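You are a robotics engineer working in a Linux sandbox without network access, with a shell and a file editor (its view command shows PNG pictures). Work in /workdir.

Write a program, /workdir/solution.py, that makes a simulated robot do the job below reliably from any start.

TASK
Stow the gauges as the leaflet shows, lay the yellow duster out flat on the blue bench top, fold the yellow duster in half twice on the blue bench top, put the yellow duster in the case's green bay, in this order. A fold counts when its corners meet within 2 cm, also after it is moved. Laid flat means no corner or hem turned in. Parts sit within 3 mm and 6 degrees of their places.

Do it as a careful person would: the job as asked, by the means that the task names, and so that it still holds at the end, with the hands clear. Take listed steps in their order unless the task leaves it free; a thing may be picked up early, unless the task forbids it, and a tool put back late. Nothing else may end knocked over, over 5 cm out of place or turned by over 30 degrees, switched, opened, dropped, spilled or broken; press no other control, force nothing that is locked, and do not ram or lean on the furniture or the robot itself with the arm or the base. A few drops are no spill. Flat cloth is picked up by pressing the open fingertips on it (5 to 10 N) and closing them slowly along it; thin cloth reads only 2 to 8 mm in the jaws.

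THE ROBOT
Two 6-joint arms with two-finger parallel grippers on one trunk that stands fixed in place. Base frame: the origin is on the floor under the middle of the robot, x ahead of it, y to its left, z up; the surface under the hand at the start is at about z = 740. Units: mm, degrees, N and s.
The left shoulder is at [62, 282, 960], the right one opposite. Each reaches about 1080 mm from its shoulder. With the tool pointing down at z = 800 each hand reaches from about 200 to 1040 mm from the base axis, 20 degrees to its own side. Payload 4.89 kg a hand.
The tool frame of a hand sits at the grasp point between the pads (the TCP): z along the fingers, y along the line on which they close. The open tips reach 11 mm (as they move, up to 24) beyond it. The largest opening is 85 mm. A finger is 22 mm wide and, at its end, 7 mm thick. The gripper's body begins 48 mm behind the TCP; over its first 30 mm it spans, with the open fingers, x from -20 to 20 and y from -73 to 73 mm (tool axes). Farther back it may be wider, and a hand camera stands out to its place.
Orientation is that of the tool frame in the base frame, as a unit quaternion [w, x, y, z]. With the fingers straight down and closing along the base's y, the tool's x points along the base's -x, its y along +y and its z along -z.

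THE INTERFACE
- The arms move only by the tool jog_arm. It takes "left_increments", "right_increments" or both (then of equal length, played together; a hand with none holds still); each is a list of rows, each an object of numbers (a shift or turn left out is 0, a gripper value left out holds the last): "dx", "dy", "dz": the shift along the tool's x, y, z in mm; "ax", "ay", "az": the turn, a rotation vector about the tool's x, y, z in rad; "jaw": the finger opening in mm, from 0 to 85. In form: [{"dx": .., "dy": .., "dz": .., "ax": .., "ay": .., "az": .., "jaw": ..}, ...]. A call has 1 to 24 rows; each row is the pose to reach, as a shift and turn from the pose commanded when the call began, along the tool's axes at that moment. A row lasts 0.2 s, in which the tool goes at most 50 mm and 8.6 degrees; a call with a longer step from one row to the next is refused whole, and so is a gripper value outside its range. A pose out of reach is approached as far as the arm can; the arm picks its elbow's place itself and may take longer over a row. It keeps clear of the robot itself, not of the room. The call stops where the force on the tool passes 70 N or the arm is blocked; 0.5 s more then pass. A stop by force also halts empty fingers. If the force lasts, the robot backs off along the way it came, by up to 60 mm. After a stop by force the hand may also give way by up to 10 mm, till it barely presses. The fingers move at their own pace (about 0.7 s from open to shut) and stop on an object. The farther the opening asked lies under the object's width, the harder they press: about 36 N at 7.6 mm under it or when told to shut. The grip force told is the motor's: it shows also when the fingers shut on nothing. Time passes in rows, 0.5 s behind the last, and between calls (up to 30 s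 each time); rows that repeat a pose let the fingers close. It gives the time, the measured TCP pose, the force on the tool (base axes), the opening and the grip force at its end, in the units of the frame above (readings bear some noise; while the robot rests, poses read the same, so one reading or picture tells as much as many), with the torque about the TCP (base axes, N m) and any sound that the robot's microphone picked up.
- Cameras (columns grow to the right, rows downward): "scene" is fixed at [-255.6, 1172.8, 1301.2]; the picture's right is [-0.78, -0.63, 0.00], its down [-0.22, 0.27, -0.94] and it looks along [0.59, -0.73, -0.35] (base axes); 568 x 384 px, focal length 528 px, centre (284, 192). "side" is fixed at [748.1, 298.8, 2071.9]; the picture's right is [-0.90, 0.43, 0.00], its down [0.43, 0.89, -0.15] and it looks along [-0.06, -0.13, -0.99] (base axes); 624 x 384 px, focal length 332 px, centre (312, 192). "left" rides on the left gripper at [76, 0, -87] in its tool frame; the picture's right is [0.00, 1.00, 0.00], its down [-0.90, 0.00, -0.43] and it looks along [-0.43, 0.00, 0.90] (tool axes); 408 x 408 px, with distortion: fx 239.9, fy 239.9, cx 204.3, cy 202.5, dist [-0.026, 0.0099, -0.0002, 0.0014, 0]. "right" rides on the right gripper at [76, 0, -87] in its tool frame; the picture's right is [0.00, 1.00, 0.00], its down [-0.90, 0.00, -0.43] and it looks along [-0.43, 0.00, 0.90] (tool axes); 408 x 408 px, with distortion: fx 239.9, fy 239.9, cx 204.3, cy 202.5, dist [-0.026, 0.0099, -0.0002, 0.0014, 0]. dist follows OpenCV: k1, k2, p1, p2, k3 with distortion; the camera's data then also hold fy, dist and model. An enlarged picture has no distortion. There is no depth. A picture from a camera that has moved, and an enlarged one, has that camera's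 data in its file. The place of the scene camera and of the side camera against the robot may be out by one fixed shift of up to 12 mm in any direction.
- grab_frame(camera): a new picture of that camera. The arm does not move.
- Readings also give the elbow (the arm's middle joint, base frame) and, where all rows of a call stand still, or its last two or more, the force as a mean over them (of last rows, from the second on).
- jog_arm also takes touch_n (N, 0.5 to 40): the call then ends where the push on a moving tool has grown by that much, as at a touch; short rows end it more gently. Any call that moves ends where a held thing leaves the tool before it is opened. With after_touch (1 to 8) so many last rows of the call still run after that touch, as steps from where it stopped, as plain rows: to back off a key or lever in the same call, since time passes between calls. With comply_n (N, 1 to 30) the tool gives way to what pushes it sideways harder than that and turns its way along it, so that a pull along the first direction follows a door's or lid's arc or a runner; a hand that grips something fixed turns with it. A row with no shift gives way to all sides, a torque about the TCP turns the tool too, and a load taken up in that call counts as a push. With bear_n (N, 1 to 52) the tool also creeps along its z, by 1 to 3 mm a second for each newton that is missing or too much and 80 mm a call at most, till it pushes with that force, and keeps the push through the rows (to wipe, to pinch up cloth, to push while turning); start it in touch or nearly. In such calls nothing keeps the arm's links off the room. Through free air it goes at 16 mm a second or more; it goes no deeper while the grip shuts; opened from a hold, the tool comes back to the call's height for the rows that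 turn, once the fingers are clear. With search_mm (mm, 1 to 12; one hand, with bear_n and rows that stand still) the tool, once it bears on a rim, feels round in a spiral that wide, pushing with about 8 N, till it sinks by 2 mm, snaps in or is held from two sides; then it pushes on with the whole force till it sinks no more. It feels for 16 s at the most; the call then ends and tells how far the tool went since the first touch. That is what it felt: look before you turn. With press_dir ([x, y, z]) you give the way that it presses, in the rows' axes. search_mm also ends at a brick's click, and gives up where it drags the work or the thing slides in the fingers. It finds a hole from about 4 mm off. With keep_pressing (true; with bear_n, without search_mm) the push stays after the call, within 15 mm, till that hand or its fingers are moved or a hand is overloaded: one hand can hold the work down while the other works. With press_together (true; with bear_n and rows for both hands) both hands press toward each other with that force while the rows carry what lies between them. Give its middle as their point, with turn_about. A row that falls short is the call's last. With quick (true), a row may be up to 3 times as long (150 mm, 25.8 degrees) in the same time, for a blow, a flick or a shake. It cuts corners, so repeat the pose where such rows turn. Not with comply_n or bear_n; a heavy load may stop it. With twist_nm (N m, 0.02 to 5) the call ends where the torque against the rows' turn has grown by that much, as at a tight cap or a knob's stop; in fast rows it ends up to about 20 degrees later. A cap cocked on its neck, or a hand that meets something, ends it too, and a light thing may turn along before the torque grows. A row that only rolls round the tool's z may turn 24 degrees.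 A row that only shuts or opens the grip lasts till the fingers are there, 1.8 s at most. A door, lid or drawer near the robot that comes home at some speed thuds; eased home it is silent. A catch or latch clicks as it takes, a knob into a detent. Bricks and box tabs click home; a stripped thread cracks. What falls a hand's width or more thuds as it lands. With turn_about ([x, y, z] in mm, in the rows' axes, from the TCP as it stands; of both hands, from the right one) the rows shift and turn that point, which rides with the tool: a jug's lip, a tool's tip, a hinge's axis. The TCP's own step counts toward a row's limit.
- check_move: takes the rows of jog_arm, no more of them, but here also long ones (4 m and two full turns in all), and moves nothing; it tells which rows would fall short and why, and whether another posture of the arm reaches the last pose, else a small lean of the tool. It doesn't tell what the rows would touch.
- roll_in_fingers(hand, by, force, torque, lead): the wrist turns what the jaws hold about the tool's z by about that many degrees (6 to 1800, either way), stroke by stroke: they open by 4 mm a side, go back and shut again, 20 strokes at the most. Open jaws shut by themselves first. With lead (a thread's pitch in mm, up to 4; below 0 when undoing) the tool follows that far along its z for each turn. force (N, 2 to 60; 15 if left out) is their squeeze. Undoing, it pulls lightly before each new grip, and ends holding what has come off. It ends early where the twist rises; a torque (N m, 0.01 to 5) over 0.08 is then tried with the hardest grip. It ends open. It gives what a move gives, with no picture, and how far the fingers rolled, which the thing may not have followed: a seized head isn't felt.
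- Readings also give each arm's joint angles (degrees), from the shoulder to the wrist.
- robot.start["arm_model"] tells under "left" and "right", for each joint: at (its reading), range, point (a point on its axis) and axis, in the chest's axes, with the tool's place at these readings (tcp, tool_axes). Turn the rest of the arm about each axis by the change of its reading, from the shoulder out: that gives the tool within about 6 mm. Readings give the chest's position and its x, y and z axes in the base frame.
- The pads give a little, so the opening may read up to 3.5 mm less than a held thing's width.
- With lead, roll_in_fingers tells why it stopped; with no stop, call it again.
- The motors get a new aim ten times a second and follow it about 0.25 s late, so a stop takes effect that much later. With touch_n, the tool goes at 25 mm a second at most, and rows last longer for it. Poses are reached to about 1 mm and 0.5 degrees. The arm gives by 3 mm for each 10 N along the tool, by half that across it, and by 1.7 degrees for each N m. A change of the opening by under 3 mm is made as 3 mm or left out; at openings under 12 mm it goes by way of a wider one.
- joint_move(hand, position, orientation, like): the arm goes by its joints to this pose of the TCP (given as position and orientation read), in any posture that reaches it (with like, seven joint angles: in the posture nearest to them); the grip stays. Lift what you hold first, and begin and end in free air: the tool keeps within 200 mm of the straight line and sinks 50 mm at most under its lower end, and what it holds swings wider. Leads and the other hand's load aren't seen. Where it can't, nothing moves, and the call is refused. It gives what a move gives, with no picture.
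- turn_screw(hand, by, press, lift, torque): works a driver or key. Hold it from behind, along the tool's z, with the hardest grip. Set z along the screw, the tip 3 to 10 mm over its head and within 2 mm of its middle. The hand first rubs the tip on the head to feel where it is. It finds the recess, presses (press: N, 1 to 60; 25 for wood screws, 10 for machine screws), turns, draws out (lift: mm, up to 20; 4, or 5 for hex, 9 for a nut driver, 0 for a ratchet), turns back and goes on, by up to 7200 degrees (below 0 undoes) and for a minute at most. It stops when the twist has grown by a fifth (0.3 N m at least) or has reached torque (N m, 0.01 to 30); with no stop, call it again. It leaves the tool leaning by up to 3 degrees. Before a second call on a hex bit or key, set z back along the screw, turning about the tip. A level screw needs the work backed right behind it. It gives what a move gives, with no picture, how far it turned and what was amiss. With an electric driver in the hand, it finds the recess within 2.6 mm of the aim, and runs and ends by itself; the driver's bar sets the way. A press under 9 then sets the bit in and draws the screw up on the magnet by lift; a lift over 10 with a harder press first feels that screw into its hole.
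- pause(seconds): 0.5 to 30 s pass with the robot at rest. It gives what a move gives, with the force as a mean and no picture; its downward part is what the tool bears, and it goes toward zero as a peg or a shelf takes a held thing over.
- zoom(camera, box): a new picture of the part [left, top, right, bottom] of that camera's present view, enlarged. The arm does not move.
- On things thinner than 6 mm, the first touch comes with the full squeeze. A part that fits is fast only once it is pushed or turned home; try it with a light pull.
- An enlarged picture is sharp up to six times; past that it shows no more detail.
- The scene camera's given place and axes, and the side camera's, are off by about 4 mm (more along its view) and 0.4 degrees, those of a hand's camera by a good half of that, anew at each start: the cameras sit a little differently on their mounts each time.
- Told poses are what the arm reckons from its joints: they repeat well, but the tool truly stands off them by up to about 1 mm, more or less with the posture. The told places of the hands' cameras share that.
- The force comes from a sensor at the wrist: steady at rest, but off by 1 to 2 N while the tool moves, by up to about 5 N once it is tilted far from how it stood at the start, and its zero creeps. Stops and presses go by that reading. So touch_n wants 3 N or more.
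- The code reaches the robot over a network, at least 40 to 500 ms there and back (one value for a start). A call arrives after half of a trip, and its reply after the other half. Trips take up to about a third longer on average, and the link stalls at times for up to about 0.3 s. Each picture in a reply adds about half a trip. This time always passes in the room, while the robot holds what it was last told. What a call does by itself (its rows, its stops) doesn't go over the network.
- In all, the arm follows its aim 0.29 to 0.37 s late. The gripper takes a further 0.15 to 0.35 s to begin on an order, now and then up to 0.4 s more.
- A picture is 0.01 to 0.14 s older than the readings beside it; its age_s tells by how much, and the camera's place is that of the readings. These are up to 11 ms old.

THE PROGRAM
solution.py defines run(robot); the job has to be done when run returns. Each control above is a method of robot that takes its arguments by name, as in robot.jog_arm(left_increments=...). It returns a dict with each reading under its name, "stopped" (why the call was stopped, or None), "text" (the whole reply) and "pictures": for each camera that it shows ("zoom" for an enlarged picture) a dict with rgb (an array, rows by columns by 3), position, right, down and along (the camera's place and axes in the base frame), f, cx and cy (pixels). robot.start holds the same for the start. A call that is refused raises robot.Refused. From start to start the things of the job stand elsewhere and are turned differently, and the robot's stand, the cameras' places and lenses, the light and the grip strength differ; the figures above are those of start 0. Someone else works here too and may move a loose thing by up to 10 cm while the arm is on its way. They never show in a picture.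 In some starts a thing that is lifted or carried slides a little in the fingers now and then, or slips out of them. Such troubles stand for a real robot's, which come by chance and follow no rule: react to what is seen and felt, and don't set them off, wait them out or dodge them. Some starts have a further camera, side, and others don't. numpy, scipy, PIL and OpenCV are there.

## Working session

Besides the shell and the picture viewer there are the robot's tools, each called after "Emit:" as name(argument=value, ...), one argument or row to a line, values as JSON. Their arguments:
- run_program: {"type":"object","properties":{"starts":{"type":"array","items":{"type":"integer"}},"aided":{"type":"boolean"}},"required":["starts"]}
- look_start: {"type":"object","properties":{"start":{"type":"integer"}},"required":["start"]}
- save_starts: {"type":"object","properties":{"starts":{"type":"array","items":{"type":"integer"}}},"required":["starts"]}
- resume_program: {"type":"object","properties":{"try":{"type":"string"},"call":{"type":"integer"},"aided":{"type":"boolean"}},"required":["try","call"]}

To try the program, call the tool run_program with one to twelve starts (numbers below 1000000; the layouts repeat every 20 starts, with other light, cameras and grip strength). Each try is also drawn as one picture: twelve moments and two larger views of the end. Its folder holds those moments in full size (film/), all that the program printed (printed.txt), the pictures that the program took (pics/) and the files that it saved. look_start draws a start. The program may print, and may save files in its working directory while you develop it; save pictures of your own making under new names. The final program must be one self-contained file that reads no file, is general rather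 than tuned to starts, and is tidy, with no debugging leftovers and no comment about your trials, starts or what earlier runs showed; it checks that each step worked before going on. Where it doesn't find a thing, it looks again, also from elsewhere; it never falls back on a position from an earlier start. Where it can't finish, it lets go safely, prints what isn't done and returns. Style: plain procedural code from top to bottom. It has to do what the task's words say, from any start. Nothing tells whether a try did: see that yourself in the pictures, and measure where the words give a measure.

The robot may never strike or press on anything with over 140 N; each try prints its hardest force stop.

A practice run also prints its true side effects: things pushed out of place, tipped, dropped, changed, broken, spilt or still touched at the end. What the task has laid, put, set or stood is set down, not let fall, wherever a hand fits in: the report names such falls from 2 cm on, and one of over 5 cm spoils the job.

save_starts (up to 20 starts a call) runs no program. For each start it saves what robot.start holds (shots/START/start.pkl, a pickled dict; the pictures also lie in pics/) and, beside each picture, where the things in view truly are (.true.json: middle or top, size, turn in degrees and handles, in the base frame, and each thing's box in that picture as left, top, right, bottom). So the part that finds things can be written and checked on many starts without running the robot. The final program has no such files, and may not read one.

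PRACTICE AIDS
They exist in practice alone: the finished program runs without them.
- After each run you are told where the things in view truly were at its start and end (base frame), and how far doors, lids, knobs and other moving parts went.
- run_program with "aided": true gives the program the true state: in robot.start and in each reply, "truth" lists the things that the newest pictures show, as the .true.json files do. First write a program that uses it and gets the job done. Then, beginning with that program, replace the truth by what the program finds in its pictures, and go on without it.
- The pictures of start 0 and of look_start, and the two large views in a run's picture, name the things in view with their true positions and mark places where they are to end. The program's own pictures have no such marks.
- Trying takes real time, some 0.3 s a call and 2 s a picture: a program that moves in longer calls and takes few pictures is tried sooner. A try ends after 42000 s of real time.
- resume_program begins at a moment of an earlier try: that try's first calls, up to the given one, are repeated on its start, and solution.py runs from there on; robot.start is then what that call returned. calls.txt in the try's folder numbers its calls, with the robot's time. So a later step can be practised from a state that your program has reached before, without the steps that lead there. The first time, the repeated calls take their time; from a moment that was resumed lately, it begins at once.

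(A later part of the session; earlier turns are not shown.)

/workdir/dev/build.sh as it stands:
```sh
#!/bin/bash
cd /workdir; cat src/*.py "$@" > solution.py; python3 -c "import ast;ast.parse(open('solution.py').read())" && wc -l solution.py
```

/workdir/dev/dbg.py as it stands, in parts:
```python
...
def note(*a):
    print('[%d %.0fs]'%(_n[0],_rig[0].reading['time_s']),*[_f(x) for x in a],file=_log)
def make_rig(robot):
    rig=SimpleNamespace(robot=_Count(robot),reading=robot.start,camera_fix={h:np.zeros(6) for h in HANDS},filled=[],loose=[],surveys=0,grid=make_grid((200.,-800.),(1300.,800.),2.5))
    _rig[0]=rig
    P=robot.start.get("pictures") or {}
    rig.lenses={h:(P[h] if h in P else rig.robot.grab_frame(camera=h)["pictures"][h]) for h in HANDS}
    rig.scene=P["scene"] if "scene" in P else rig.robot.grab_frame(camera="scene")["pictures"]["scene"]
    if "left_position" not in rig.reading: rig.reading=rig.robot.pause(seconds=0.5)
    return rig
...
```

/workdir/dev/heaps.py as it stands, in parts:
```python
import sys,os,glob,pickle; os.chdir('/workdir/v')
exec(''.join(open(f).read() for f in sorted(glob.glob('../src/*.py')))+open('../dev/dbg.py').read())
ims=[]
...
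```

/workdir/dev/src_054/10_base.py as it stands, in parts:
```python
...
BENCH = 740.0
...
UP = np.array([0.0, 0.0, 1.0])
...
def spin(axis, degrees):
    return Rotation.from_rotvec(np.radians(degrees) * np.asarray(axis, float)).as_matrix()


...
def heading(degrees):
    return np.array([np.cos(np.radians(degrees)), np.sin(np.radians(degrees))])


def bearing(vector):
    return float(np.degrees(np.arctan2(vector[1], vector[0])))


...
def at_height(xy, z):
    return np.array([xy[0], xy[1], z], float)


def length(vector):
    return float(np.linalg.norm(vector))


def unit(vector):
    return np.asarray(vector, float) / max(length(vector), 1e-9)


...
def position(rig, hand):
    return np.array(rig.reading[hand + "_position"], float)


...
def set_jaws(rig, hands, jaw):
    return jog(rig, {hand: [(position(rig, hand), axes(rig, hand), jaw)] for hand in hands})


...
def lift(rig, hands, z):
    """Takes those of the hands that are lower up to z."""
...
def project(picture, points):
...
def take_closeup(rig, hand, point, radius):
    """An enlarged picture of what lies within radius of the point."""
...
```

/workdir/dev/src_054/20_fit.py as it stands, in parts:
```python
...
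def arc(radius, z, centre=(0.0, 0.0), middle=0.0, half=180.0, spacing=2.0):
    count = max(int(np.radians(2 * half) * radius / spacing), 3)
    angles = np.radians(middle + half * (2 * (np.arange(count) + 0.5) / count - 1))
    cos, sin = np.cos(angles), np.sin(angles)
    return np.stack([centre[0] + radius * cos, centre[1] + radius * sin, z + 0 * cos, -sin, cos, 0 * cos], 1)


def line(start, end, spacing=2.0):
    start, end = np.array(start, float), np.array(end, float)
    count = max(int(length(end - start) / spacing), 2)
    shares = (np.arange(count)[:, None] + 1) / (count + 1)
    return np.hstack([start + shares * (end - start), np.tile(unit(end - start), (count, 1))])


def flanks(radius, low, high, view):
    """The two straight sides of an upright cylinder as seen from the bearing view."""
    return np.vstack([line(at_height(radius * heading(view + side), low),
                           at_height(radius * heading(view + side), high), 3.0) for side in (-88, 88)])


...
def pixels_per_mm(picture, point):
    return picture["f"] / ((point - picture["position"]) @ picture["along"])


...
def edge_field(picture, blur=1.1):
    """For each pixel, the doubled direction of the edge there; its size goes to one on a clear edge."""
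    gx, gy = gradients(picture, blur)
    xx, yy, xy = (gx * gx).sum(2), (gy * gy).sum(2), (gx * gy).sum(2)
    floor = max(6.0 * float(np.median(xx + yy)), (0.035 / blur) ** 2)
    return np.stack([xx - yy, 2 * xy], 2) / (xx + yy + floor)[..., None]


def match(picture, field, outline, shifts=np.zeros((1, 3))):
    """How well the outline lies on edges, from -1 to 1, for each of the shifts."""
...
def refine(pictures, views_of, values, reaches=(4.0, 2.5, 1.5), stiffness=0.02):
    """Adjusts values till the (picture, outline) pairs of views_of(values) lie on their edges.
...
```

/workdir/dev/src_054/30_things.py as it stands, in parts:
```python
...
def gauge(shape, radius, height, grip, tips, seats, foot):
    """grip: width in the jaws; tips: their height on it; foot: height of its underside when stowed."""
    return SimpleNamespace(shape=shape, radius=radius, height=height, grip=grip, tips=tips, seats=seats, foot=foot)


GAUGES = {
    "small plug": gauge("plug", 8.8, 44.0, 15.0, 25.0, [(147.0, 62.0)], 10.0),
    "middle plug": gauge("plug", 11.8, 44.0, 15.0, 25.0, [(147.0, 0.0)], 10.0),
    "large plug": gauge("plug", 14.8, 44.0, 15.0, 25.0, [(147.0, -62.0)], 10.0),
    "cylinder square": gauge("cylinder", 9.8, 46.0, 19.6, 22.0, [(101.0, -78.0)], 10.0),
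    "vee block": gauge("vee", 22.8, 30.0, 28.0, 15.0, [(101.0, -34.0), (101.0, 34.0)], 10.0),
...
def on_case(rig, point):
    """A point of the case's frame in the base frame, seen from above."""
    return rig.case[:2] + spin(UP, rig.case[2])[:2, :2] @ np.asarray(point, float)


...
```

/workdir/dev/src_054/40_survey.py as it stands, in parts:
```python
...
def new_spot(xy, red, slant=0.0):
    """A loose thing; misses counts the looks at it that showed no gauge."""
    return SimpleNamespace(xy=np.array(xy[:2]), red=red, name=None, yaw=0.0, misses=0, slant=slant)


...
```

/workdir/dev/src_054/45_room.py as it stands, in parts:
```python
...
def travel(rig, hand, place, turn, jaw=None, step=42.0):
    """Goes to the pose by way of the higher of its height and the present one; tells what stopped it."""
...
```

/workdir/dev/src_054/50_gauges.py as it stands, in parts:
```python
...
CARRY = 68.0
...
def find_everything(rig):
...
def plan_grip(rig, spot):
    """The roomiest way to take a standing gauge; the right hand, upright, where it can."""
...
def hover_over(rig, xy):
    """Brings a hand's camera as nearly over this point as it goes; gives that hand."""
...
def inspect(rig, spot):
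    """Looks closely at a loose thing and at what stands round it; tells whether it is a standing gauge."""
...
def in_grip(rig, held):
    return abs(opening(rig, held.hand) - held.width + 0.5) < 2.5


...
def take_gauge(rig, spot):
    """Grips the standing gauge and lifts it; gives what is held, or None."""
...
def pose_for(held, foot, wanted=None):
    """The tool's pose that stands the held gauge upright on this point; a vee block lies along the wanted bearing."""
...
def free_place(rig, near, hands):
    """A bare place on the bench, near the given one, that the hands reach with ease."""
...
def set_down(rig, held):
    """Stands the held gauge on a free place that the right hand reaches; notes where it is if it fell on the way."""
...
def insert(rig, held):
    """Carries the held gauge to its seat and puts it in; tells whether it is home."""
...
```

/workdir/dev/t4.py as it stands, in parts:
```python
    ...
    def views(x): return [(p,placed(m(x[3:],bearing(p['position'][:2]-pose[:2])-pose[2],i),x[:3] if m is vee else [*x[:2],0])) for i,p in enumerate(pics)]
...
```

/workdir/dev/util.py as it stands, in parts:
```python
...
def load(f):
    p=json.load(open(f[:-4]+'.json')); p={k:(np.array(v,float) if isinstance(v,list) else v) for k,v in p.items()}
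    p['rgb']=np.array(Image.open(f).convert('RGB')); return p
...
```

View /workdir/v/a.png

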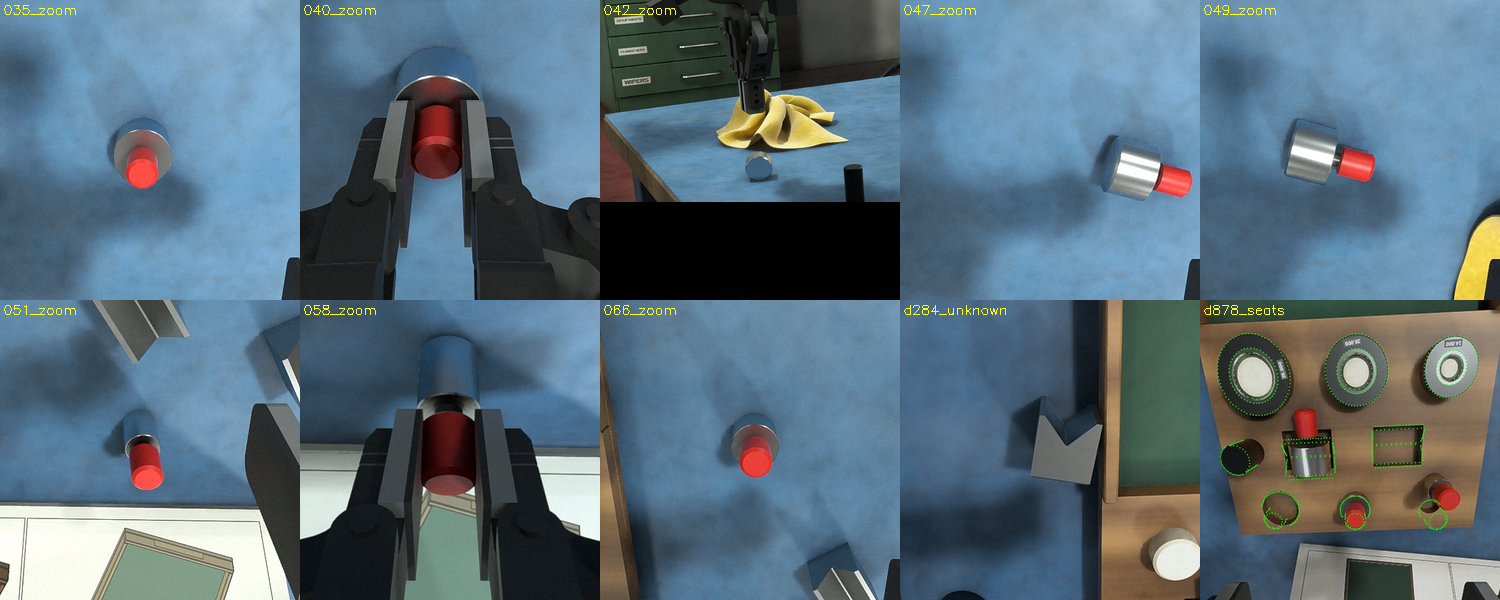

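```bash
cd /workdir && python3 - <<'EOF'
import json,glob
f=sorted(glob.glob('shots/0/pics/*side*.true.json')+glob.glob('shots/0/pics/*scene*.true.json'))[0]
d=json.load(open(f)); 
for t in (d if isinstance(d,list) else d.get('things',d)):
    if 'plug' in t['name'] or 'vee' in t['name']: print(t)
EOF
cat > dev/h_drop.py <<'EOF'
import pickle
def small(p): return {k:v for k,v in p.items()}
def drop(rig,held,rng,kind):
    hand=held.hand
    seat=next(s for s in GAUGES[held.name].seats if s not in rig.filled)
    tilt=0.
    if kind=='deck': xy=on_case(rig,(rng.uniform(25,168),rng.uniform(-98,98)))
    elif kind=='look': xy=on_case(rig,np.array(seat if held.width==28 else (max(seat[0],125.),seat[1]))+rng.normal(0,4,2))
    elif kind=='bay': xy=on_case(rig,(rng.uniform(-120,20),rng.uniform(-100,100)))
    else: xy=free_place(rig,position(rig,hand)[:2],{hand}); tilt=rng.uniform(25,50)
    place,turn=pose_for(held,at_height(xy,BENCH+CARRY),rig.case[2]+90.)
    if tilt:
        turn=spin(at_height(heading(rng.uniform(0,360)),0),tilt)@turn; place=place+10*UP
    travel(rig,hand,place,turn,step=35.)
    set_jaws(rig,[hand],held.width+8.)
    lift(rig,[hand],BENCH+140)
    rig.reading=rig.robot.pause(seconds=2.)
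    return xy
def truth_near(rig,hand,name,xy):
    for cam in (hand,'scene'):
        T=rig.robot.grab_frame(camera=cam).get('truth') or []
        key={'vee block':'vee','cylinder square':'cylinder'}.get(name) or name.replace(' plug',' master plug').replace(' ring',' setting ring')
        c=[t for t in T if key in t['name']]
        c=[t for t in c if length(np.array(t['centre'][:2])-xy)<(110 if key=='vee' else 400)]
        if c: return min(c,key=lambda t:length(np.array(t['centre'][:2])-xy)),T
    return None,T
def run(robot):
    rig=make_rig(robot); rig.front=0.; rig.leaflet=np.array([2000.,0,0])
    find_everything(rig)
    rng=np.random.default_rng(int(abs(rig.case[0]*1000)))
    out=[]; oncase=0; todo=list(rig.loose)
    todo.sort(key=lambda s:(not s.red,-s.xy[1]))
    for spot in todo:
        if not any(spot is s for s in rig.loose) or not inspect(rig,spot): continue
        g=plan_grip(rig,spot)
        if g is None or not g.direct: continue
        held=take_gauge(rig,spot)
        if held is None or not in_grip(rig,held): continue
        kind=rng.choice(['in','deck','look','bay','bench'],p=[.2,.25,.17,.08,.3])
        if kind in('deck','look') and oncase>=3: kind='bench'
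        if kind=='bench' and 'ring' in held.name and rng.random()<.7: kind='in'
        if kind=='in':
            if not insert(rig,held): set_down(rig,held)
            continue
        oncase+=kind in('deck','look')
        xy=drop(rig,held,rng,kind)
        hand=hover_over(rig,xy)
        first=[take_closeup(rig,hand,at_height(xy,BENCH+20),150.)]
        t,T=truth_near(rig,hand,held.name,xy)
        note('drop',held.name,kind,xy,t)
        if t is None or t['centre'][2]<700: continue
        c=np.array(t['centre'][:2])+rng.normal(0,3,2); views=[]
        for off in ((60,0),(30,110),(-70,0),(30,-110)):
            h=hover_over(rig,c+off)
            if h: views.append(dict(take_closeup(rig,h,at_height(c,BENCH+25),60.),hand=h))
        t,T=truth_near(rig,hand,held.name,c)
        out.append(dict(name=held.name,kind=kind,drop=xy,aim=c,truth=t,all=T,first=first,views=views,filled=list(rig.filled),case=rig.case.copy(),leaflet=rig.leaflet,front=rig.front))
        rig.loose.append(new_spot(c,False))
        pickle.dump(dict(items=out,bench=rig.bench,duster=rig.duster_area),open('drops.pkl','wb'))
EOF
dev/build.sh dev/dbg.py dev/h_drop.py
```

```text
{'name': 'small master plug', 'centre': [671.0, 99.0, 762.0], 'size': [18.0, 18.0, 44.0], 'yaw': -42.0, 'tilt': 0, 'foot_top_z': [740.0, 784.0], 'box': [265, 188, 272, 204]}
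{'name': 'middle master plug', 'centre': [533.0, 42.0, 762.0], 'size': [24.0, 24.0, 44.0], 'yaw': -50.0, 'tilt': 0, 'foot_top_z': [740.0, 784.0], 'box': [315, 193, 324, 210]}
{'name': 'large master plug', 'centre': [598.0, 218.0, 762.0], 'size': [29.0, 29.0, 44.0], 'yaw': -51.0, 'tilt': 0, 'foot_top_z': [740.0, 784.0], 'box': [254, 206, 266, 224]}
{'name': 'small vee block', 'centre': [839.0, 69.0, 755.0], 'size': [36.0, 28.0, 30.0], 'yaw': -6.0, 'tilt': 0, 'foot_top_z': [740.0, 770.0], 'box': [226, 176, 241, 190]}
{'name': 'small vee block', 'centre': [755.0, 74.0, 755.0], 'size': [36.0, 28.0, 30.0], 'yaw': 121.0, 'tilt': 0, 'foot_top_z': [740.0, 770.0], 'box': [247, 182, 259, 196]}
1728 solution.py
```

Emit:
run_program(
  starts=[1,2,6,7,9,11,13,15],
  aided=true,
)

```text
start 1: the program ran to its end; ended at 254 s after 180 calls; force stops 0; side effects: none; picture: runs/057_start1/film.png
truly, at the start (base frame, mm): small setting ring middle [655.0, -383.0, 748.0], turned -154.0 degrees; small master plug middle [743.0, 149.0, 762.0], turned 161.0 degrees; middle setting ring middle [679.0, -455.0, 748.0], turned -64.0 degrees; middle master plug middle [913.0, 96.0, 762.0], turned 76.0 degrees; large setting ring middle [489.0, -413.0, 748.0], turned -6.0 degrees; large master plug middle [811.0, 34.0, 762.0], turned 84.0 degrees; small vee block middle [533.0, -46.0, 755.0], turned 147.0 degrees; small vee block middle [760.0, 55.0, 755.0], turned 105.0 degrees; cylinder square middle [567.0, 4.0, 763.0], turned -180.0 degrees; yellow duster middle [581.0, 346.0, 760.0], its own corners [[599.0, 399.0, 742.0], [627.0, 311.0, 749.0], [590.0, 206.0, 741.0], [548.0, 397.0, 741.0]], 32% lying open; blue bench top top [750.0, -10.0, 740.0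], turned -90.0 degrees; case's green bay top [544.0, -220.0, 750.0], turned -90.0 degrees; wooden case middle [615.0, -220.0, 757.0], turned -90.0 degrees
truly, at the end (base frame, mm): small setting ring middle [667.0, -156.0, 770.0], turned -124.0 degrees; small master plug middle [743.0, 149.0, 762.0], turned 161.0 degrees; middle setting ring middle [638.0, -369.0, 748.0], turned 32.0 degrees; middle master plug middle [913.0, 96.0, 762.0], turned 76.0 degrees; large setting ring middle [667.0, -282.0, 770.0], turned -6.0 degrees; large master plug middle [768.0, -276.0, 776.0], turned 99.0 degrees; small vee block middle [735.0, -246.0, 777.0], turned -93.0 degrees; small vee block middle [733.0, 41.0, 754.0], turned 61.0 degrees; cylinder square middle [582.0, 86.0, 750.0], turned -164.0 degrees; yellow duster middle [581.0, 346.0, 760.0], its own corners [[599.0, 399.0, 742.0], [627.0, 311.0, 749.0], [590.0, 206.0, 741.0], [548.0, 397.0, 741.0]], 32% lying open; blue bench top top [750.0, -10.0, 740.0], turned -90.0 degrees; case's green bay top [544.0, -220.0, 750.0], turned -90.0 degrees; wooden case middle [615.0, -220.0, 757.0], turned -90.0 degrees; leaflet middle [971.0, -160.0, 873.0], turned -92.0 degrees

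start 2: the program ran to its end; ended at 263 s after 190 calls; force stops 0; side effects: none; picture: runs/057_start2/film.png
truly, at the start (base frame, mm): small setting ring middle [357.0, -471.0, 748.0], turned 126.0 degrees; small master plug middle [652.0, -37.0, 762.0], turned -32.0 degrees; middle setting ring middle [677.0, -417.0, 748.0], turned -143.0 degrees; middle master plug middle [782.0, 44.0, 762.0], turned 101.0 degrees; large setting ring middle [460.0, -417.0, 748.0], turned -4.0 degrees; large master plug middle [658.0, 90.0, 762.0], turned -133.0 degrees; small vee block middle [746.0, -66.0, 755.0], turned -91.0 degrees; small vee block middle [555.0, -51.0, 755.0], turned 112.0 degrees; cylinder square middle [484.0, -98.0, 763.0], turned 71.0 degrees; yellow duster middle [455.0, 289.0, 756.0], its own corners [[487.0, 356.0, 741.0], [539.0, 242.0, 749.0], [470.0, 154.0, 741.0], [343.0, 365.0, 741.0]], 42% lying open; blue bench top top [650.0, -60.0, 740.0], turned -90.0 degrees; case's green bay top [443.0, -270.0, 750.0], turned -90.0 degrees; wooden case middle [515.0, -270.0, 757.0], turned -90.0 degrees; leaflet middle [881.0, -286.0, 873.0], turned -89.0 degrees
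truly, at the end (base frame, mm): small setting ring middle [567.0, -206.0, 770.0], turned 126.0 degrees; small master plug middle [610.0, 17.0, 749.0], turned 25.0 degrees; middle setting ring middle [660.0, -465.0, 748.0], turned -143.0 degrees; middle master plug middle [662.0, -270.0, 772.0], turned 101.0 degrees; large setting ring middle [567.0, -332.0, 770.0], turned 56.0 degrees; large master plug middle [662.0, -332.0, 772.0], turned -133.0 degrees; small vee block middle [760.0, -126.0, 755.0], turned -29.0 degrees; small vee block middle [619.0, -307.0, 777.0], turned -91.0 degrees; cylinder square middle [624.0, -242.0, 771.0], turned 72.0 degrees; yellow duster middle [455.0, 289.0, 756.0], its own corners [[487.0, 356.0, 741.0], [539.0, 242.0, 749.0], [470.0, 154.0, 741.0], [343.0, 365.0, 741.0]], 42% lying open; blue bench top top [650.0, -60.0, 740.0], turned -90.0 degrees; case's green bay top [443.0, -270.0, 750.0], turned -90.0 degrees; wooden case middle [515.0, -270.0, 757.0], turned -90.0 degrees; leaflet middle [882.0, -286.0, 873.0], turned -89.0 degrees

start 6: the program ran to its end; ended at 273 s after 208 calls; force stops 0; side effects: none; picture: runs/057_start6/film.png
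truly, at the start (base frame, mm): small setting ring middle [756.0, -338.0, 748.0], turned -141.0 degrees; small master plug middle [690.0, 47.0, 762.0], turned 13.0 degrees; middle setting ring middle [591.0, -418.0, 748.0], turned -70.0 degrees; middle master plug middle [766.0, 48.0, 762.0], turned 90.0 degrees; large setting ring middle [851.0, -337.0, 748.0], turned -168.0 degrees; large master plug middle [568.0, 29.0, 762.0], turned -10.0 degrees; small vee block middle [626.0, 14.0, 755.0], turned 18.0 degrees; small vee block middle [656.0, 128.0, 755.0], turned -72.0 degrees; cylinder square middle [688.0, 181.0, 763.0], turned 135.0 degrees; yellow duster middle [630.0, 411.0, 754.0], its own corners [[686.0, 475.0, 741.0], [710.0, 356.0, 746.0], [607.0, 268.0, 741.0], [510.0, 503.0, 741.0]], 45% lying open; blue bench top top [750.0, 40.0, 740.0], turned -90.0 degrees; case's green bay top [570.0, -160.0, 750.0], turned -88.0 degrees; wooden case middle [641.0, -157.0, 757.0], turned -88.0 degrees; leaflet middle [947.0, -3.0, 873.0], turned -96.0 degrees
truly, at the end (base frame, mm):

start 7: the program ran to its end; ended at 228 s after 181 calls; force stops 0; side effects: none; picture: runs/057_start7/film.png
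truly, at the start (base frame, mm): small setting ring middle [747.0, -319.0, 748.0], turned -34.0 degrees; small master plug middle [623.0, 27.0, 762.0], turned 44.0 degrees; middle setting ring middle [523.0, -291.0, 748.0], turned 146.0 degrees; middle master plug middle [775.0, -108.0, 762.0], turned 130.0 degrees; large setting ring middle [755.0, -400.0, 748.0], turned 124.0 degrees; large master plug middle [577.0, 229.0, 762.0], turned 86.0 degrees; small vee block middle [460.0, 34.0, 755.0], turned 128.0 degrees; small vee block middle [664.0, 265.0, 755.0], turned -129.0 degrees; cylinder square middle [640.0, 184.0, 763.0], turned -170.0 degrees; yellow duster middle [537.0, 424.0, 759.0], its own corners [[580.0, 470.0, 741.0], [623.0, 381.0, 753.0], [520.0, 304.0, 741.0], [494.0, 476.0, 741.0]], 33% lying open; blue bench top top [700.0, 90.0, 740.0], turned -90.0 degrees; case's green bay top [493.0, -120.0, 750.0], turned -90.0 degrees; wooden case middle [565.0, -120.0, 757.0], turned -90.0 degrees; leaflet middle [913.0, -78.0, 873.0], turned -92.0 degrees
truly, at the end (base frame, mm): small setting ring middle [523.0, -114.0, 758.0], turned -34.0 degrees; small master plug middle [703.0, -34.0, 784.0], turned 47.0 degrees; middle setting ring middle [675.0, -44.0, 770.0], turned 146.0 degrees; middle master plug middle [766.0, -179.0, 762.0], turned 131.0 degrees; large setting ring middle [617.0, -182.0, 770.0], turned 124.0 degrees; large master plug middle [711.0, -129.0, 771.0], turned -120.0 degrees; small vee block middle [666.0, -154.0, 765.0], turned 90.0 degrees; small vee block middle [664.0, 265.0, 755.0], turned -129.0 degrees; cylinder square middle [666.0, -198.0, 773.0], turned -170.0 degrees; yellow duster middle [537.0, 424.0,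 759.0], its own corners [[580.0, 470.0, 741.0], [623.0, 381.0, 753.0], [520.0, 304.0, 741.0], [494.0, 476.0, 741.0]], 33% lying open; blue bench top top [700.0, 90.0, 740.0], turned -90.0 degrees; case's green bay top [494.0, -120.0, 750.0], turned -90.0 degrees; wooden case middle [565.0, -120.0, 757.0], turned -90.0 degrees; leaflet middle [913.0, -78.0, 873.0], turned -92.0 degrees
truly, parts that move: bar lathe emergency stop switch slides from 0 (shut) to 12 (open) mm: 0 at the start, 0 to 0 on the way, 0 at the end

start 9: the program ran to its end; ended at 275 s after 205 calls; force stops 0; side effects: none; picture: runs/057_start9/film.png
truly, at the start (base frame, mm): small setting ring middle [522.0, -381.0, 748.0], turned -94.0 degrees; small master plug middle [782.0, -261.0, 762.0], turned 179.0 degrees; middle setting ring middle [704.0, -77.0, 748.0], turned -78.0 degrees; middle master plug middle [788.0, -60.0, 762.0], turned 43.0 degrees; large setting ring middle [702.0, -403.0, 748.0], turned 41.0 degrees; large master plug middle [621.0, -71.0, 762.0], turned 115.0 degrees; small vee block middle [712.0, 68.0, 755.0], turned 20.0 degrees; small vee block middle [625.0, 64.0, 755.0], turned 123.0 degrees; cylinder square middle [507.0, -35.0, 763.0], turned 32.0 degrees; yellow duster middle [632.0, 335.0, 754.0], its own corners [[673.0, 406.0, 741.0], [693.0, 323.0, 748.0], [645.0, 191.0, 741.0], [491.0, 368.0, 741.0]], 43% lying open; blue bench top top [700.0, -10.0, 740.0], turned -90.0 degrees; case's green bay top [494.0, -220.0, 750.0], turned -90.0 degrees; wooden case middle [565.0, -220.0, 757.0], turned -90.0 degrees
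truly, at the end (base frame, mm): small setting ring middle [473.0, -125.0, 778.0], turned -98.0 degrees; small master plug middle [851.0, -377.0, 749.0], turned 142.0 degrees; middle setting ring middle [617.0, -216.0, 770.0], turned -79.0 degrees; middle master plug middle [736.0, 50.0, 752.0], turned -74.0 degrees; large setting ring middle [618.0, -282.0, 770.0], turned 41.0 degrees; large master plug middle [421.0, -204.0, 765.0], turned -173.0 degrees; small vee block middle [711.0, 68.0, 755.0], turned 21.0 degrees; small vee block middle [649.0, -186.0, 776.0], turned -49.0 degrees; cylinder square middle [682.0, -260.0, 772.0], turned 10.0 degrees; yellow duster middle [632.0, 335.0, 754.0], its own corners [[673.0, 406.0, 741.0], [693.0, 323.0, 748.0], [645.0, 191.0, 741.0], [491.0, 368.0, 741.0]], 43% lying open; blue bench top top [700.0, -10.0, 740.0], turned -90.0 degrees; case's green bay top [494.0, -220.0, 750.0], turned -90.0 degrees; wooden case middle [565.0, -220.0, 757.0], turned -90.0 degrees; leaflet middle [931.0, -141.0, 873.0], turned -92.0 degrees

start 11: the program ran to its end; ended at 230 s after 182 calls; force stops 0; side effects: none; picture: runs/057_start11/film.png
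truly, at the start (base frame, mm): small setting ring middle [696.0, -415.0, 748.0], turned 150.0 degrees; small master plug middle [660.0, 73.0, 762.0], turned -11.0 degrees; middle setting ring middle [858.0, -384.0, 748.0], turned 106.0 degrees; middle master plug middle [773.0, 90.0, 762.0], turned 63.0 degrees; large setting ring middle [428.0, -327.0, 748.0], turned -14.0 degrees; large master plug middle [467.0, -11.0, 762.0], turned -30.0 degrees; small vee block middle [570.0, 213.0, 755.0], turned -82.0 degrees; small vee block middle [777.0, -271.0, 755.0], turned 29.0 degrees; cylinder square middle [691.0, 9.0, 763.0], turned -55.0 degrees; yellow duster middle [597.0, 402.0, 759.0], its own corners [[624.0, 466.0, 741.0], [651.0, 375.0, 747.0], [584.0, 254.0, 741.0], [573.0, 459.0, 741.0]], 34% lying open; blue bench top top [700.0, 40.0, 740.0], turned -90.0 degrees; case's green bay top [493.0, -170.0, 750.0], turned -90.0 degrees; wooden case middle [565.0, -170.0, 757.0], turned -90.0 degrees; leaflet middle [927.0, -43.0, 873.0], turned -88.0 degrees
truly, at the end (base frame, mm): small setting ring middle [690.0, -418.0, 748.0], turned 148.0 degrees; small master plug middle [712.0, -108.0, 772.0], turned -10.0 degrees; middle setting ring middle [958.0, -420.0, 748.0], turned 6.0 degrees; middle master plug middle [551.0, -97.0, 762.0], turned 100.0 degrees; large setting ring middle [712.0, -109.0, 770.0], turned -12.0 degrees; large master plug middle [658.0, -176.0, 784.0], turned -24.0 degrees; small vee block middle [496.0, 160.0, 755.0], turned -84.0 degrees; small vee block middle [727.0, -434.0, 754.0], turned 81.0 degrees; cylinder square middle [666.0, -248.0, 773.0], turned -55.0 degrees; yellow duster middle [597.0, 402.0, 759.0],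 its own corners [[624.0, 466.0, 741.0], [651.0, 375.0, 747.0], [584.0, 254.0, 741.0], [573.0, 459.0, 741.0]], 34% lying open; blue bench top top [700.0, 40.0, 740.0], turned -90.0 degrees; case's green bay top [493.0, -170.0, 750.0], turned -90.0 degrees; wooden case middle [565.0, -170.0, 757.0], turned -90.0 degrees; leaflet middle [927.0, -43.0, 873.0], turned -88.0 degrees
truly, parts that move: bar lathe emergency stop switch slides from 0 (shut) to 12 (open) mm: 0 at the start, 0 to 0 on the way, 0 at the end

start 13: the program ran to its end; ended at 262 s after 193 calls; force stops 0; side effects: none; picture: runs/057_start13/film.png
truly, at the start (base frame, mm): small setting ring middle [647.0, -404.0, 748.0], turned 62.0 degrees; small master plug middle [729.0, 137.0, 762.0], turned -73.0 degrees; middle setting ring middle [942.0, -227.0, 748.0], turned 6.0 degrees; middle master plug middle [869.0, 103.0, 762.0], turned 113.0 degrees; large setting ring middle [771.0, -330.0, 748.0], turned -2.0 degrees; large master plug middle [535.0, 1.0, 762.0], turned 177.0 degrees; small vee block middle [755.0, 89.0, 755.0], turned -9.0 degrees; small vee block middle [704.0, 27.0, 755.0], turned -152.0 degrees; cylinder square middle [633.0, -2.0, 763.0], turned -93.0 degrees; yellow duster middle [683.0, 400.0, 753.0], its own corners [[732.0, 451.0, 741.0], [782.0, 382.0, 767.0], [697.0, 269.0, 741.0], [567.0, 397.0, 741.0]], 40% lying open; blue bench top top [800.0, 40.0, 740.0], turned -90.0 degrees; case's green bay top [593.0, -170.0, 750.0], turned -90.0 degrees; wooden case middle [665.0, -170.0, 757.0], turned -90.0 degrees
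truly, at the end (base frame, mm): small setting ring middle [688.0, 71.0, 748.0], turned 57.0 degrees; small master plug middle [745.0, -98.0, 771.0], turned -11.0 degrees; middle setting ring middle [942.0, -227.0, 748.0], turned 6.0 degrees; middle master plug middle [869.0, 103.0, 762.0], turned 113.0 degrees; large setting ring middle [717.0, -232.0, 770.0], turned -2.0 degrees; large master plug middle [817.0, -220.0, 784.0], turned -176.0 degrees; small vee block middle [788.0, -93.0, 777.0], turned 90.0 degrees; small vee block middle [767.0, 13.0, 754.0], turned -89.0 degrees; cylinder square middle [618.0, 4.0, 750.0], turned -101.0 degrees; yellow duster middle [683.0, 400.0, 753.0], its own corners [[732.0, 451.0, 741.0], [782.0, 382.0, 767.0], [697.0, 269.0, 741.0], [567.0, 397.0, 741.0]], 40% lying open; blue bench top top [800.0, 40.0, 740.0], turned -90.0 degrees; case's green bay top [594.0, -170.0, 750.0], turned -90.0 degrees; wooden case middle [665.0, -170.0, 757.0], turned -90.0 degrees; leaflet middle [1004.0, 24.0, 873.0], turned -92.0 degrees

start 15: the program ran to its end; ended at 260 s after 196 calls; force stops 0; side effects: none; picture: runs/057_start15/film.png
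truly, at the start (base frame, mm): small setting ring middle [736.0, -406.0, 748.0], turned -75.0 degrees; small master plug middle [729.0, 129.0, 762.0], turned -41.0 degrees; middle setting ring middle [849.0, -373.0, 748.0], turned -10.0 degrees; middle master plug middle [811.0, 16.0, 762.0], turned 127.0 degrees; large setting ring middle [806.0, -445.0, 748.0], turned -7.0 degrees; large master plug middle [706.0, -39.0, 762.0], turned -29.0 degrees; small vee block middle [596.0, -75.0, 755.0], turned 134.0 degrees; small vee block middle [614.0, 50.0, 755.0], turned -3.0 degrees; cylinder square middle [827.0, 166.0, 763.0], turned -157.0 degrees; yellow duster middle [606.0, 302.0, 754.0], its own corners [[636.0, 369.0, 741.0], [718.0, 311.0, 756.0], [600.0, 146.0, 741.0], [541.0, 358.0, 741.0]], 42% lying open; blue bench top top [800.0, -10.0, 740.0], turned -90.0 degrees; case's green bay top [593.0, -220.0, 750.0], turned -90.0 degrees; wooden case middle [665.0, -220.0, 757.0], turned -90.0 degrees
truly, at the end (base frame, mm): small setting ring middle [717.0, -156.0, 770.0], turned -75.0 degrees; small master plug middle [651.0, 98.0, 749.0], turned -67.0 degrees; middle setting ring middle [717.0, -216.0, 770.0], turned -10.0 degrees; middle master plug middle [801.0, -175.0, 774.0], turned -53.0 degrees; large setting ring middle [717.0, -282.0, 770.0], turned -10.0 degrees; large master plug middle [802.0, -284.0, 776.0], turned -36.0 degrees; small vee block middle [763.0, -255.0, 775.0], turned 75.0 degrees; small vee block middle [605.0, 47.0, 755.0], turned -8.0 degrees; cylinder square middle [827.0, 166.0, 763.0], turned -157.0 degrees; yellow duster middle [606.0, 302.0, 754.0], its own corners [[636.0, 369.0, 741.0], [718.0, 311.0, 756.0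], [600.0, 146.0, 741.0], [541.0, 358.0, 741.0]], 42% lying open; blue bench top top [800.0, -10.0, 740.0], turned -90.0 degrees; case's green bay top [593.0, -220.0, 750.0], turned -90.0 degrees; wooden case middle [665.0, -220.0, 757.0], turned -90.0 degrees; leaflet middle [1016.0, -161.0, 873.0], turned -94.0 degrees
```

```bash
cd /workdir && cat > dev/dl.py <<'EOF'
import pickle,glob,sys,numpy as np,cv2
def load():
    I=[]
    for f in sorted(glob.glob('runs/057_start*/drops.pkl')):
        d=pickle.load(open(f,'rb'))
        for it in d['items']: it['start']=f.split('start')[1].split('/')[0]; it['bench']=d['bench']; it['duster']=d['duster']; I.append(it)
    return I
if __name__=='__main__':
    I=load(); tiles=[]
    for k,it in enumerate(I):
        t=it['truth']; print(k,it['start'],it['name'],it['kind'],t and (t['centre'],t['tilt']),len(it['views']),''.join(v['hand'][0] for v in it['views']),end=' | ' if k%2==0 else '\n')
        im=cv2.resize(it['views'][1]['rgb'],(190,190),interpolation=cv2.INTER_AREA); cv2.putText(im,str(k),(3,15),0,.55,(255,255,0),2); tiles.append(im)
    while len(tiles)%8: tiles.append(tiles[0]*0)
    cv2.imwrite('v/a.png',np.vstack([np.hstack(tiles[i:i+8]) for i in range(0,len(tiles),8)])[...,::-1])
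EOF
python3 dev/dl.py; cat runs/057_start6/printed.txt | head -5
```

```text
0 1 large plug look ([768.0, -276.0, 776.0], 47) 4 rrrr | 1 1 vee block bench ([733.0, 41.0, 754.0], 90) 4 rrrr
2 1 cylinder square bench ([582.0, 86.0, 750.0], 90) 4 rrrr | 3 1 vee block deck ([735.0, -246.0, 777.0], 0) 4 rrrr
4 1 middle ring deck ([638.0, -369.0, 748.0], 180) 4 rrrr | 5 11 middle plug deck ([551.0, -97.0, 762.0], 90) 4 rrrr
6 11 large plug deck ([658.0, -176.0, 784.0], 0) 4 rrrr | 7 11 large ring deck ([712.0, -109.0, 770.0], 0) 4 rrrr
8 11 middle ring bench ([958.0, -420.0, 748.0], 180) 4 rrrr | 9 13 small plug deck ([740.0, -96.0, 771.0], 90) 4 rrrr
10 13 large plug look ([817.0, -220.0, 784.0], 0) 4 rrrr | 11 13 vee block deck ([788.0, -93.0, 777.0], 0) 4 rrrr
12 13 vee block bench ([767.0, 13.0, 754.0], 90) 4 rrrr | 13 13 cylinder square bench ([618.0, 4.0, 750.0], 90) 4 rrrr
14 15 small plug bench ([651.0, 98.0, 749.0], 90) 4 rrrr | 15 15 middle plug look ([801.0, -175.0, 774.0], 90) 4 rrrr
16 15 large plug look ([803.0, -282.0, 776.0], 56) 4 rrrr | 17 15 vee block bench ([605.0, 47.0, 755.0], 0) 4 rrrr
18 15 vee block look ([762.0, -255.0, 775.0], 45) 4 rrrr | 19 2 small plug bench ([610.0, 17.0, 749.0], 90) 4 rrrr
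20 2 vee block look ([619.0, -307.0, 777.0], 0) 4 rrrr | 21 2 vee block bench ([760.0, -126.0, 755.0], 180) 4 rrrr
22 2 cylinder square deck ([595.0, -254.0, 785.0], 0) 4 rrrr | 23 6 middle plug deck ([762.0, -129.0, 774.0], 88) 4 rrrr
24 6 small plug deck ([768.0, -157.0, 771.0], 89) 4 rrrr | 25 6 large plug look ([793.0, -211.0, 779.0], 10) 4 rrrr
26 6 vee block bench ([654.0, 142.0, 758.0], 90) 4 rrrr | 27 6 vee block bench ([599.0, 48.0, 754.0], 90) 4 rrrr
28 7 large plug look ([710.0, -129.0, 771.0], 142) 4 rrrr | 29 7 small plug deck ([697.0, -35.0, 784.0], 0) 4 rrrr
30 7 middle ring deck ([675.0, -44.0, 770.0], 0) 4 rrrr | 31 7 small ring bay ([523.0, -114.0, 758.0], 0) 4 rrrr
32 9 middle plug bench ([736.0, 50.0, 752.0], 90) 4 rrrr | 33 9 large plug deck ([421.0, -204.0, 765.0], 90) 4 rrrr
34 9 small plug bench ([851.0, -377.0, 749.0], 90) 4 rrrr | 35 9 vee block deck ([649.0, -186.0, 776.0], 90) 4 rrrr
36 9 cylinder square look ([688.0, -294.0, 785.0], 0) 4 rrrr | 37 9 small ring bay ([473.0, -125.0, 778.0], 0) 4 rrrr
```

View /workdir/v/a.png

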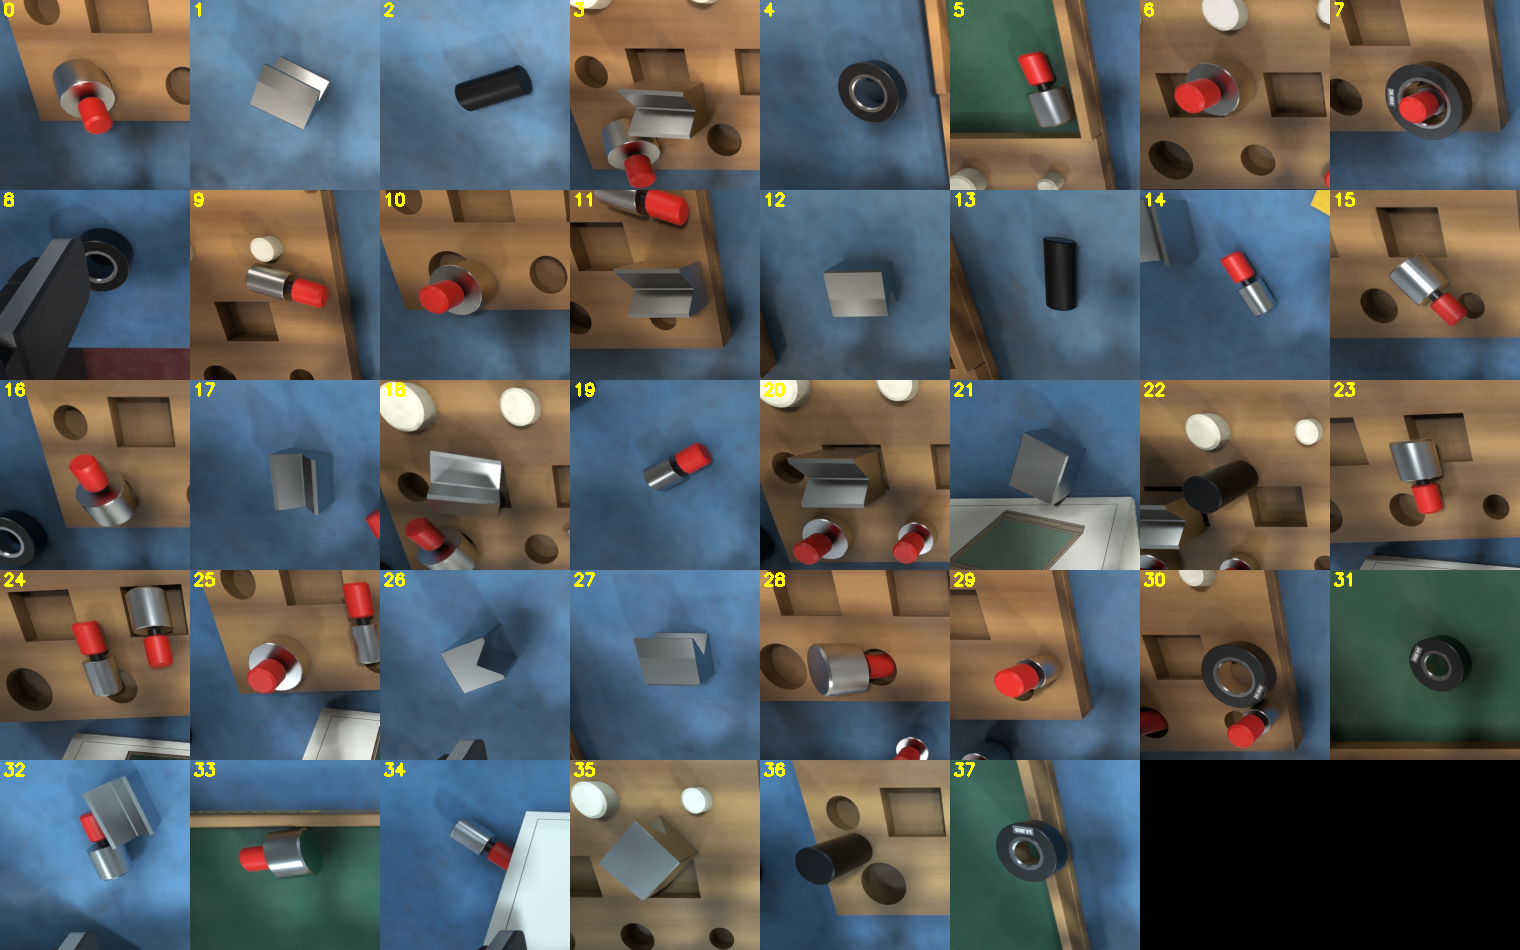

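```bash
cd /workdir && cat > src/55_fallen.py <<'EOF'
# ---------------------------------------------------------------- gauges that have fallen
# A fallen gauge's pose is its middle and its axes, the lie.

def drums(name):
    """The cylinders (radius, low, high) that make up a round gauge."""
    kind = GAUGES[name]
    return [(kind.radius, 0.0, 21.5), (7.5, 26.0, 43.5)] if kind.shape == "plug" else [(kind.radius, 0.3, kind.height - 0.3)]


def within(name, points):
    """Which of the points, in the gauge's own frame, lie well inside it."""
    x, y, z = np.moveaxis(points, -1, 0)
    if GAUGES[name].shape == "vee":
        return (np.abs(x) < 17.6) & (np.abs(y) < 13.6) & (z > 0.4) & (z < np.minimum(29.6, 16.4 + 1.15 * np.abs(y)))
    return np.any([(np.hypot(x, y) < radius - 0.4) & (z > low + 0.3) & (z < high - 0.3)
                   for radius, low, high in drums(name)], axis=0)


def fallen_outline(picture, name, middle, lie):
    """The edges that the picture shows of a gauge in any pose, in the base frame."""
    kind = GAUGES[name]
    foot = middle - lie[:, 2] * kind.height / 2
    eye = lie.T @ (picture["position"] - foot)
    if kind.shape == "vee":
        profile = [(-14, 0), (14, 0), (14, 30), (11.45, 30), (0, 17), (-11.45, 30), (-14, 30)]
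        edges = [line((-18, *corner), (18, *corner), 3.0) for corner in profile]
        edges += [line((x, *profile[k - 1]), (x, *profile[k]), 3.0) for x in (-18, 18) for k in (0, 1, 2, 4, 5)]
    else:
        edges = [edge for radius, low, high in drums(name) for edge in
                 (arc(radius, low, spacing=3.0), arc(radius, high, spacing=3.0), flanks(radius, low, high, bearing(eye)))]
        if kind.shape == "ring":
            edges += [arc(kind.radius - 7.45, z, spacing=3.0) for z in (0.0, kind.height)]
    edges = np.vstack(edges)
    sight = edges[:, None, :3] + np.geomspace(1.0, 40.0, 14)[:, None] * unit(eye)
    edges = edges[~within(name, sight).any(1)]
    return np.hstack([edges[:, :3] @ lie.T + foot, edges[:, 3:] @ lie.T])


def rough_poses(pictures, name, near):
    """The poses on a grid round the point, with one edge of the gauge level, that fit the pictures best."""
    fields = [edge_field(picture, 1.3 * pixels_per_mm(picture, near)) for picture in pictures]
    steps, rises = np.arange(-14.0, 14.1, 2.0), np.arange(-18.0, 24.1, 2.0)
    shifts = np.stack(np.meshgrid(steps, steps, rises), -1).reshape(-1, 3)
    sheet = np.stack(np.meshgrid(*[np.arange(-28.0, 28.1, 2.0)] * 2, indexing="ij"), -1)
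    planes = [np.linalg.svd([near - picture["position"]])[2][1:] for picture in pictures]
    found = []
    for axis in np.eye(3)[:1 + (GAUGES[name].shape == "vee")]:
        for tilt in np.arange(0.0, 181.0, 15.0):
            for yaw in np.arange(0.0, 360.0, 15.0):
                lie, scores = spin(UP, yaw) @ spin(axis, tilt), 0.0
                for picture, field, plane in zip(pictures, fields, planes):
                    seen = match(picture, field, fallen_outline(picture, name, near, lie), sheet.reshape(-1, 2) @ plane)
                    scores += ndimage.map_coordinates(seen.reshape(sheet.shape[:2]), plane @ shifts.T / 2 + 14, order=1)
                found.append((scores.max(), near + shifts[scores.argmax()], lie))
    return [pose[1:] for pose in sorted(found, key=lambda pose: -pose[0])[:12]]


def fit_fallen(pictures, names, near):
    """The score, name, middle and lie of the gauge that fits the pictures best near the point."""
    fields = [edge_field(picture, 1.3) for picture in pictures]
    fits = []
    for name in names:
        for middle, lie in rough_poses(pictures, name, near):
            for reaches in ((10.0, 6.0), (4.0, 2.0)):
                outlines = [fallen_outline(picture, name, middle, lie) for picture in pictures]

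                def views_of(values):
                    turn = spin(values[3:], 1.0)
                    return [(picture, np.hstack([(outline[:, :3] - middle) @ turn.T + middle + values[:3], outline[:, 3:] @ turn.T]))
                            for picture, outline in zip(pictures, outlines)]

                values, _ = refine(pictures, views_of, np.zeros(6), reaches)
                middle, lie = middle + values[:3], spin(values[3:], 1.0) @ lie
            score = np.mean([match(picture, field, fallen_outline(picture, name, middle, lie))[0]
                             for picture, field in zip(pictures, fields)])
            fits.append((float(score), name, middle, lie))
    return max(fits, key=lambda fit: fit[0])
EOF
cat > dev/t20.py <<'EOF'
import sys,time,os; os.environ['OMP_NUM_THREADS']='1'; os.environ['OPENBLAS_NUM_THREADS']='1'
sys.path.insert(0,'dev'); import glob
exec(''.join(open(f).read() for f in sorted(glob.glob('src/*.py'))))
def note(*a): pass
def show(*a): pass
cv2.setNumThreads(1)
from dl import load
from multiprocessing import Pool
I=load()
def one(k):
    it=I[k]; t0=time.time(); red='plug' in it['name']
    names=[n for n in GAUGES if ('plug' in n)==red] if 'all' in sys.argv else [it['name']]
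    rng=np.random.default_rng(k)
    s,name,m,lie=fit_fallen(it['views'],names,at_height(it['aim']+rng.normal(0,3,2),BENCH+25))
    t=it['truth']; err=length(m-t['centre']); tilt=np.degrees(np.arccos(lie[2,2]))
    p=it['views'][1]; im=p['rgb'].copy()
    for u,v in project(p,fallen_outline(p,name,m,lie)[:,:3]): cv2.circle(im,(int(u+.5),int(v+.5)),2,(0,255,0),-1)
    im=cv2.resize(im,(190,190),interpolation=cv2.INTER_AREA); cv2.putText(im,str(k),(3,15),0,.55,(255,255,0),2)
    dt=abs(tilt-t['tilt']); 
    if 'ring' in name or 'cyl' in name: dt=min(dt,abs(180-tilt-t['tilt']))
    return f"{k} {it['name'][:9]} {s:.2f} e{err:.1f} t{dt:.0f} {time.time()-t0:.0f}s"+(' BAD '+name if err>3 or dt>10 or name!=it['name'] else ''),im
if __name__=='__main__':
    R=Pool(os.cpu_count()).map(one,range(len(I)),1)
    for i in range(0,len(R),3): print(' | '.join(r[0] for r in R[i:i+3]))
    tiles=[r[1] for r in R if 'BAD' in r[0]]
    if tiles:
        while len(tiles)%6: tiles.append(tiles[0]*0)
        cv2.imwrite('v/a.png',np.vstack([np.hstack(tiles[i:i+6]) for i in range(0,len(tiles),6)])[...,::-1])
EOF
nproc; time python3 dev/t20.py
```

```text
2
0 large plu 0.71 e1.7 t0 6s | 1 vee block 0.76 e0.7 t1 13s | 2 cylinder  0.80 e0.8 t2 4s
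3 vee block 0.71 e1.1 t1 13s | 4 middle ri 0.88 e0.9 t1 6s | 5 middle pl 0.63 e1.0 t0 5s
6 large plu 0.64 e0.9 t1 5s | 7 large rin 0.82 e1.0 t1 7s | 8 middle ri 0.77 e1.3 t1 6s
9 small plu 0.57 e1.6 t3 5s | 10 large plu 0.64 e1.9 t1 6s | 11 vee block 0.71 e1.4 t2 12s
12 vee block 0.62 e1.5 t0 13s | 13 cylinder  0.81 e1.9 t1 4s | 14 small plu 0.57 e1.1 t0 5s
15 middle pl 0.27 e18.0 t75 5s BAD middle plug | 16 large plu 0.70 e1.1 t2 5s | 17 vee block 0.80 e1.0 t0 12s
18 vee block 0.28 e13.0 t46 12s BAD vee block | 19 small plu 0.57 e1.7 t0 5s | 20 vee block 0.69 e1.6 t0 13s
21 vee block 0.70 e2.2 t1 13s | 22 cylinder  0.82 e1.6 t1 4s | 23 middle pl 0.54 e1.2 t1 5s
24 small plu 0.62 e2.7 t0 5s | 25 large plu 0.71 e1.7 t1 5s | 26 vee block 0.69 e2.3 t0 13s
27 vee block 0.68 e1.6 t0 12s | 28 large plu 0.71 e1.8 t0 5s | 29 small plu 0.65 e1.5 t2 4s
30 middle ri 0.80 e1.1 t0 5s | 31 small rin 0.79 e1.3 t0 5s | 32 middle pl 0.52 e3.1 t1 4s BAD middle plug
33 large plu 0.56 e2.3 t2 5s | 34 small plu 0.52 e2.5 t1 4s | 35 vee block 0.74 e1.9 t0 11s
36 cylinder  0.84 e2.4 t1 4s | 37 small rin 0.84 e2.9 t1 5s
real	2m16.252s
user	4m27.194s
sys	0m2.661s
```

```bash
cd /workdir && cat > dev/t21.py <<'EOF'
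exec(open('dev/t20.py').read().split('def one')[0])
tiles=[]
for k in (5,19):
    it=I[k]; s,name,m,lie=fit_fallen(it['views'],[it['name']],np.array(it['truth']['centre']))
    p=it['views'][0]; u,v=project(p,m).astype(int); h=int(32*pixels_per_mm(p,m)); z=400/(2*h)
    im=cv2.resize(p['rgb'][v-h:v+h,u-h:u+h],(400,400),interpolation=cv2.INTER_CUBIC)
    for a,b in project(p,fallen_outline(p,name,m,lie)[:,:3]): cv2.circle(im,(int((a+.5-u+h)*z),int((b+.5-v+h)*z)),1,(0,255,0),-1)
    tiles.append(im); print(pixels_per_mm(p,m),p['rgb'].shape)
for k in (15,18):
    it=I[k]; rng=np.random.default_rng(k); near=at_height(it['aim']+rng.normal(0,3,2),BENCH+25); print(near-it['truth']['centre'])
    for m,lie in rough_poses(it['views'],it['name'],near)[:12:3]: print((m-it['truth']['centre']).round(),lie[:,2].round(2))
cv2.imwrite('v/a.png',np.hstack(tiles)[...,::-1])
EOF
python3 dev/t21.py
```

```text
3.392077217858642 (408, 408, 3)
3.1878968196868818 (408, 408, 3)
[ -5.77007307 -10.43597255  -9.        ]
[ -4. -10. -13.] [ 0.22 -0.13 -0.97]
[-10.  -6. -13.] [ 0. -0. -1.]
[-10.  -6. -13.] [ 0.  0. -1.]
[-10.  -6. -13.] [ 0.  0. -1.]
[ -4.28658458  -0.84297883 -10.        ]
[ -0.  -1. -10.] [-0.93  0.25 -0.26]
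[ 8. -9. -4.] [ 0.93 -0.25  0.26]
[ 2.  3. -6.] [-0.5   0.    0.87]
[ 4.  3. -8.] [ 0.71 -0.    0.71]
```

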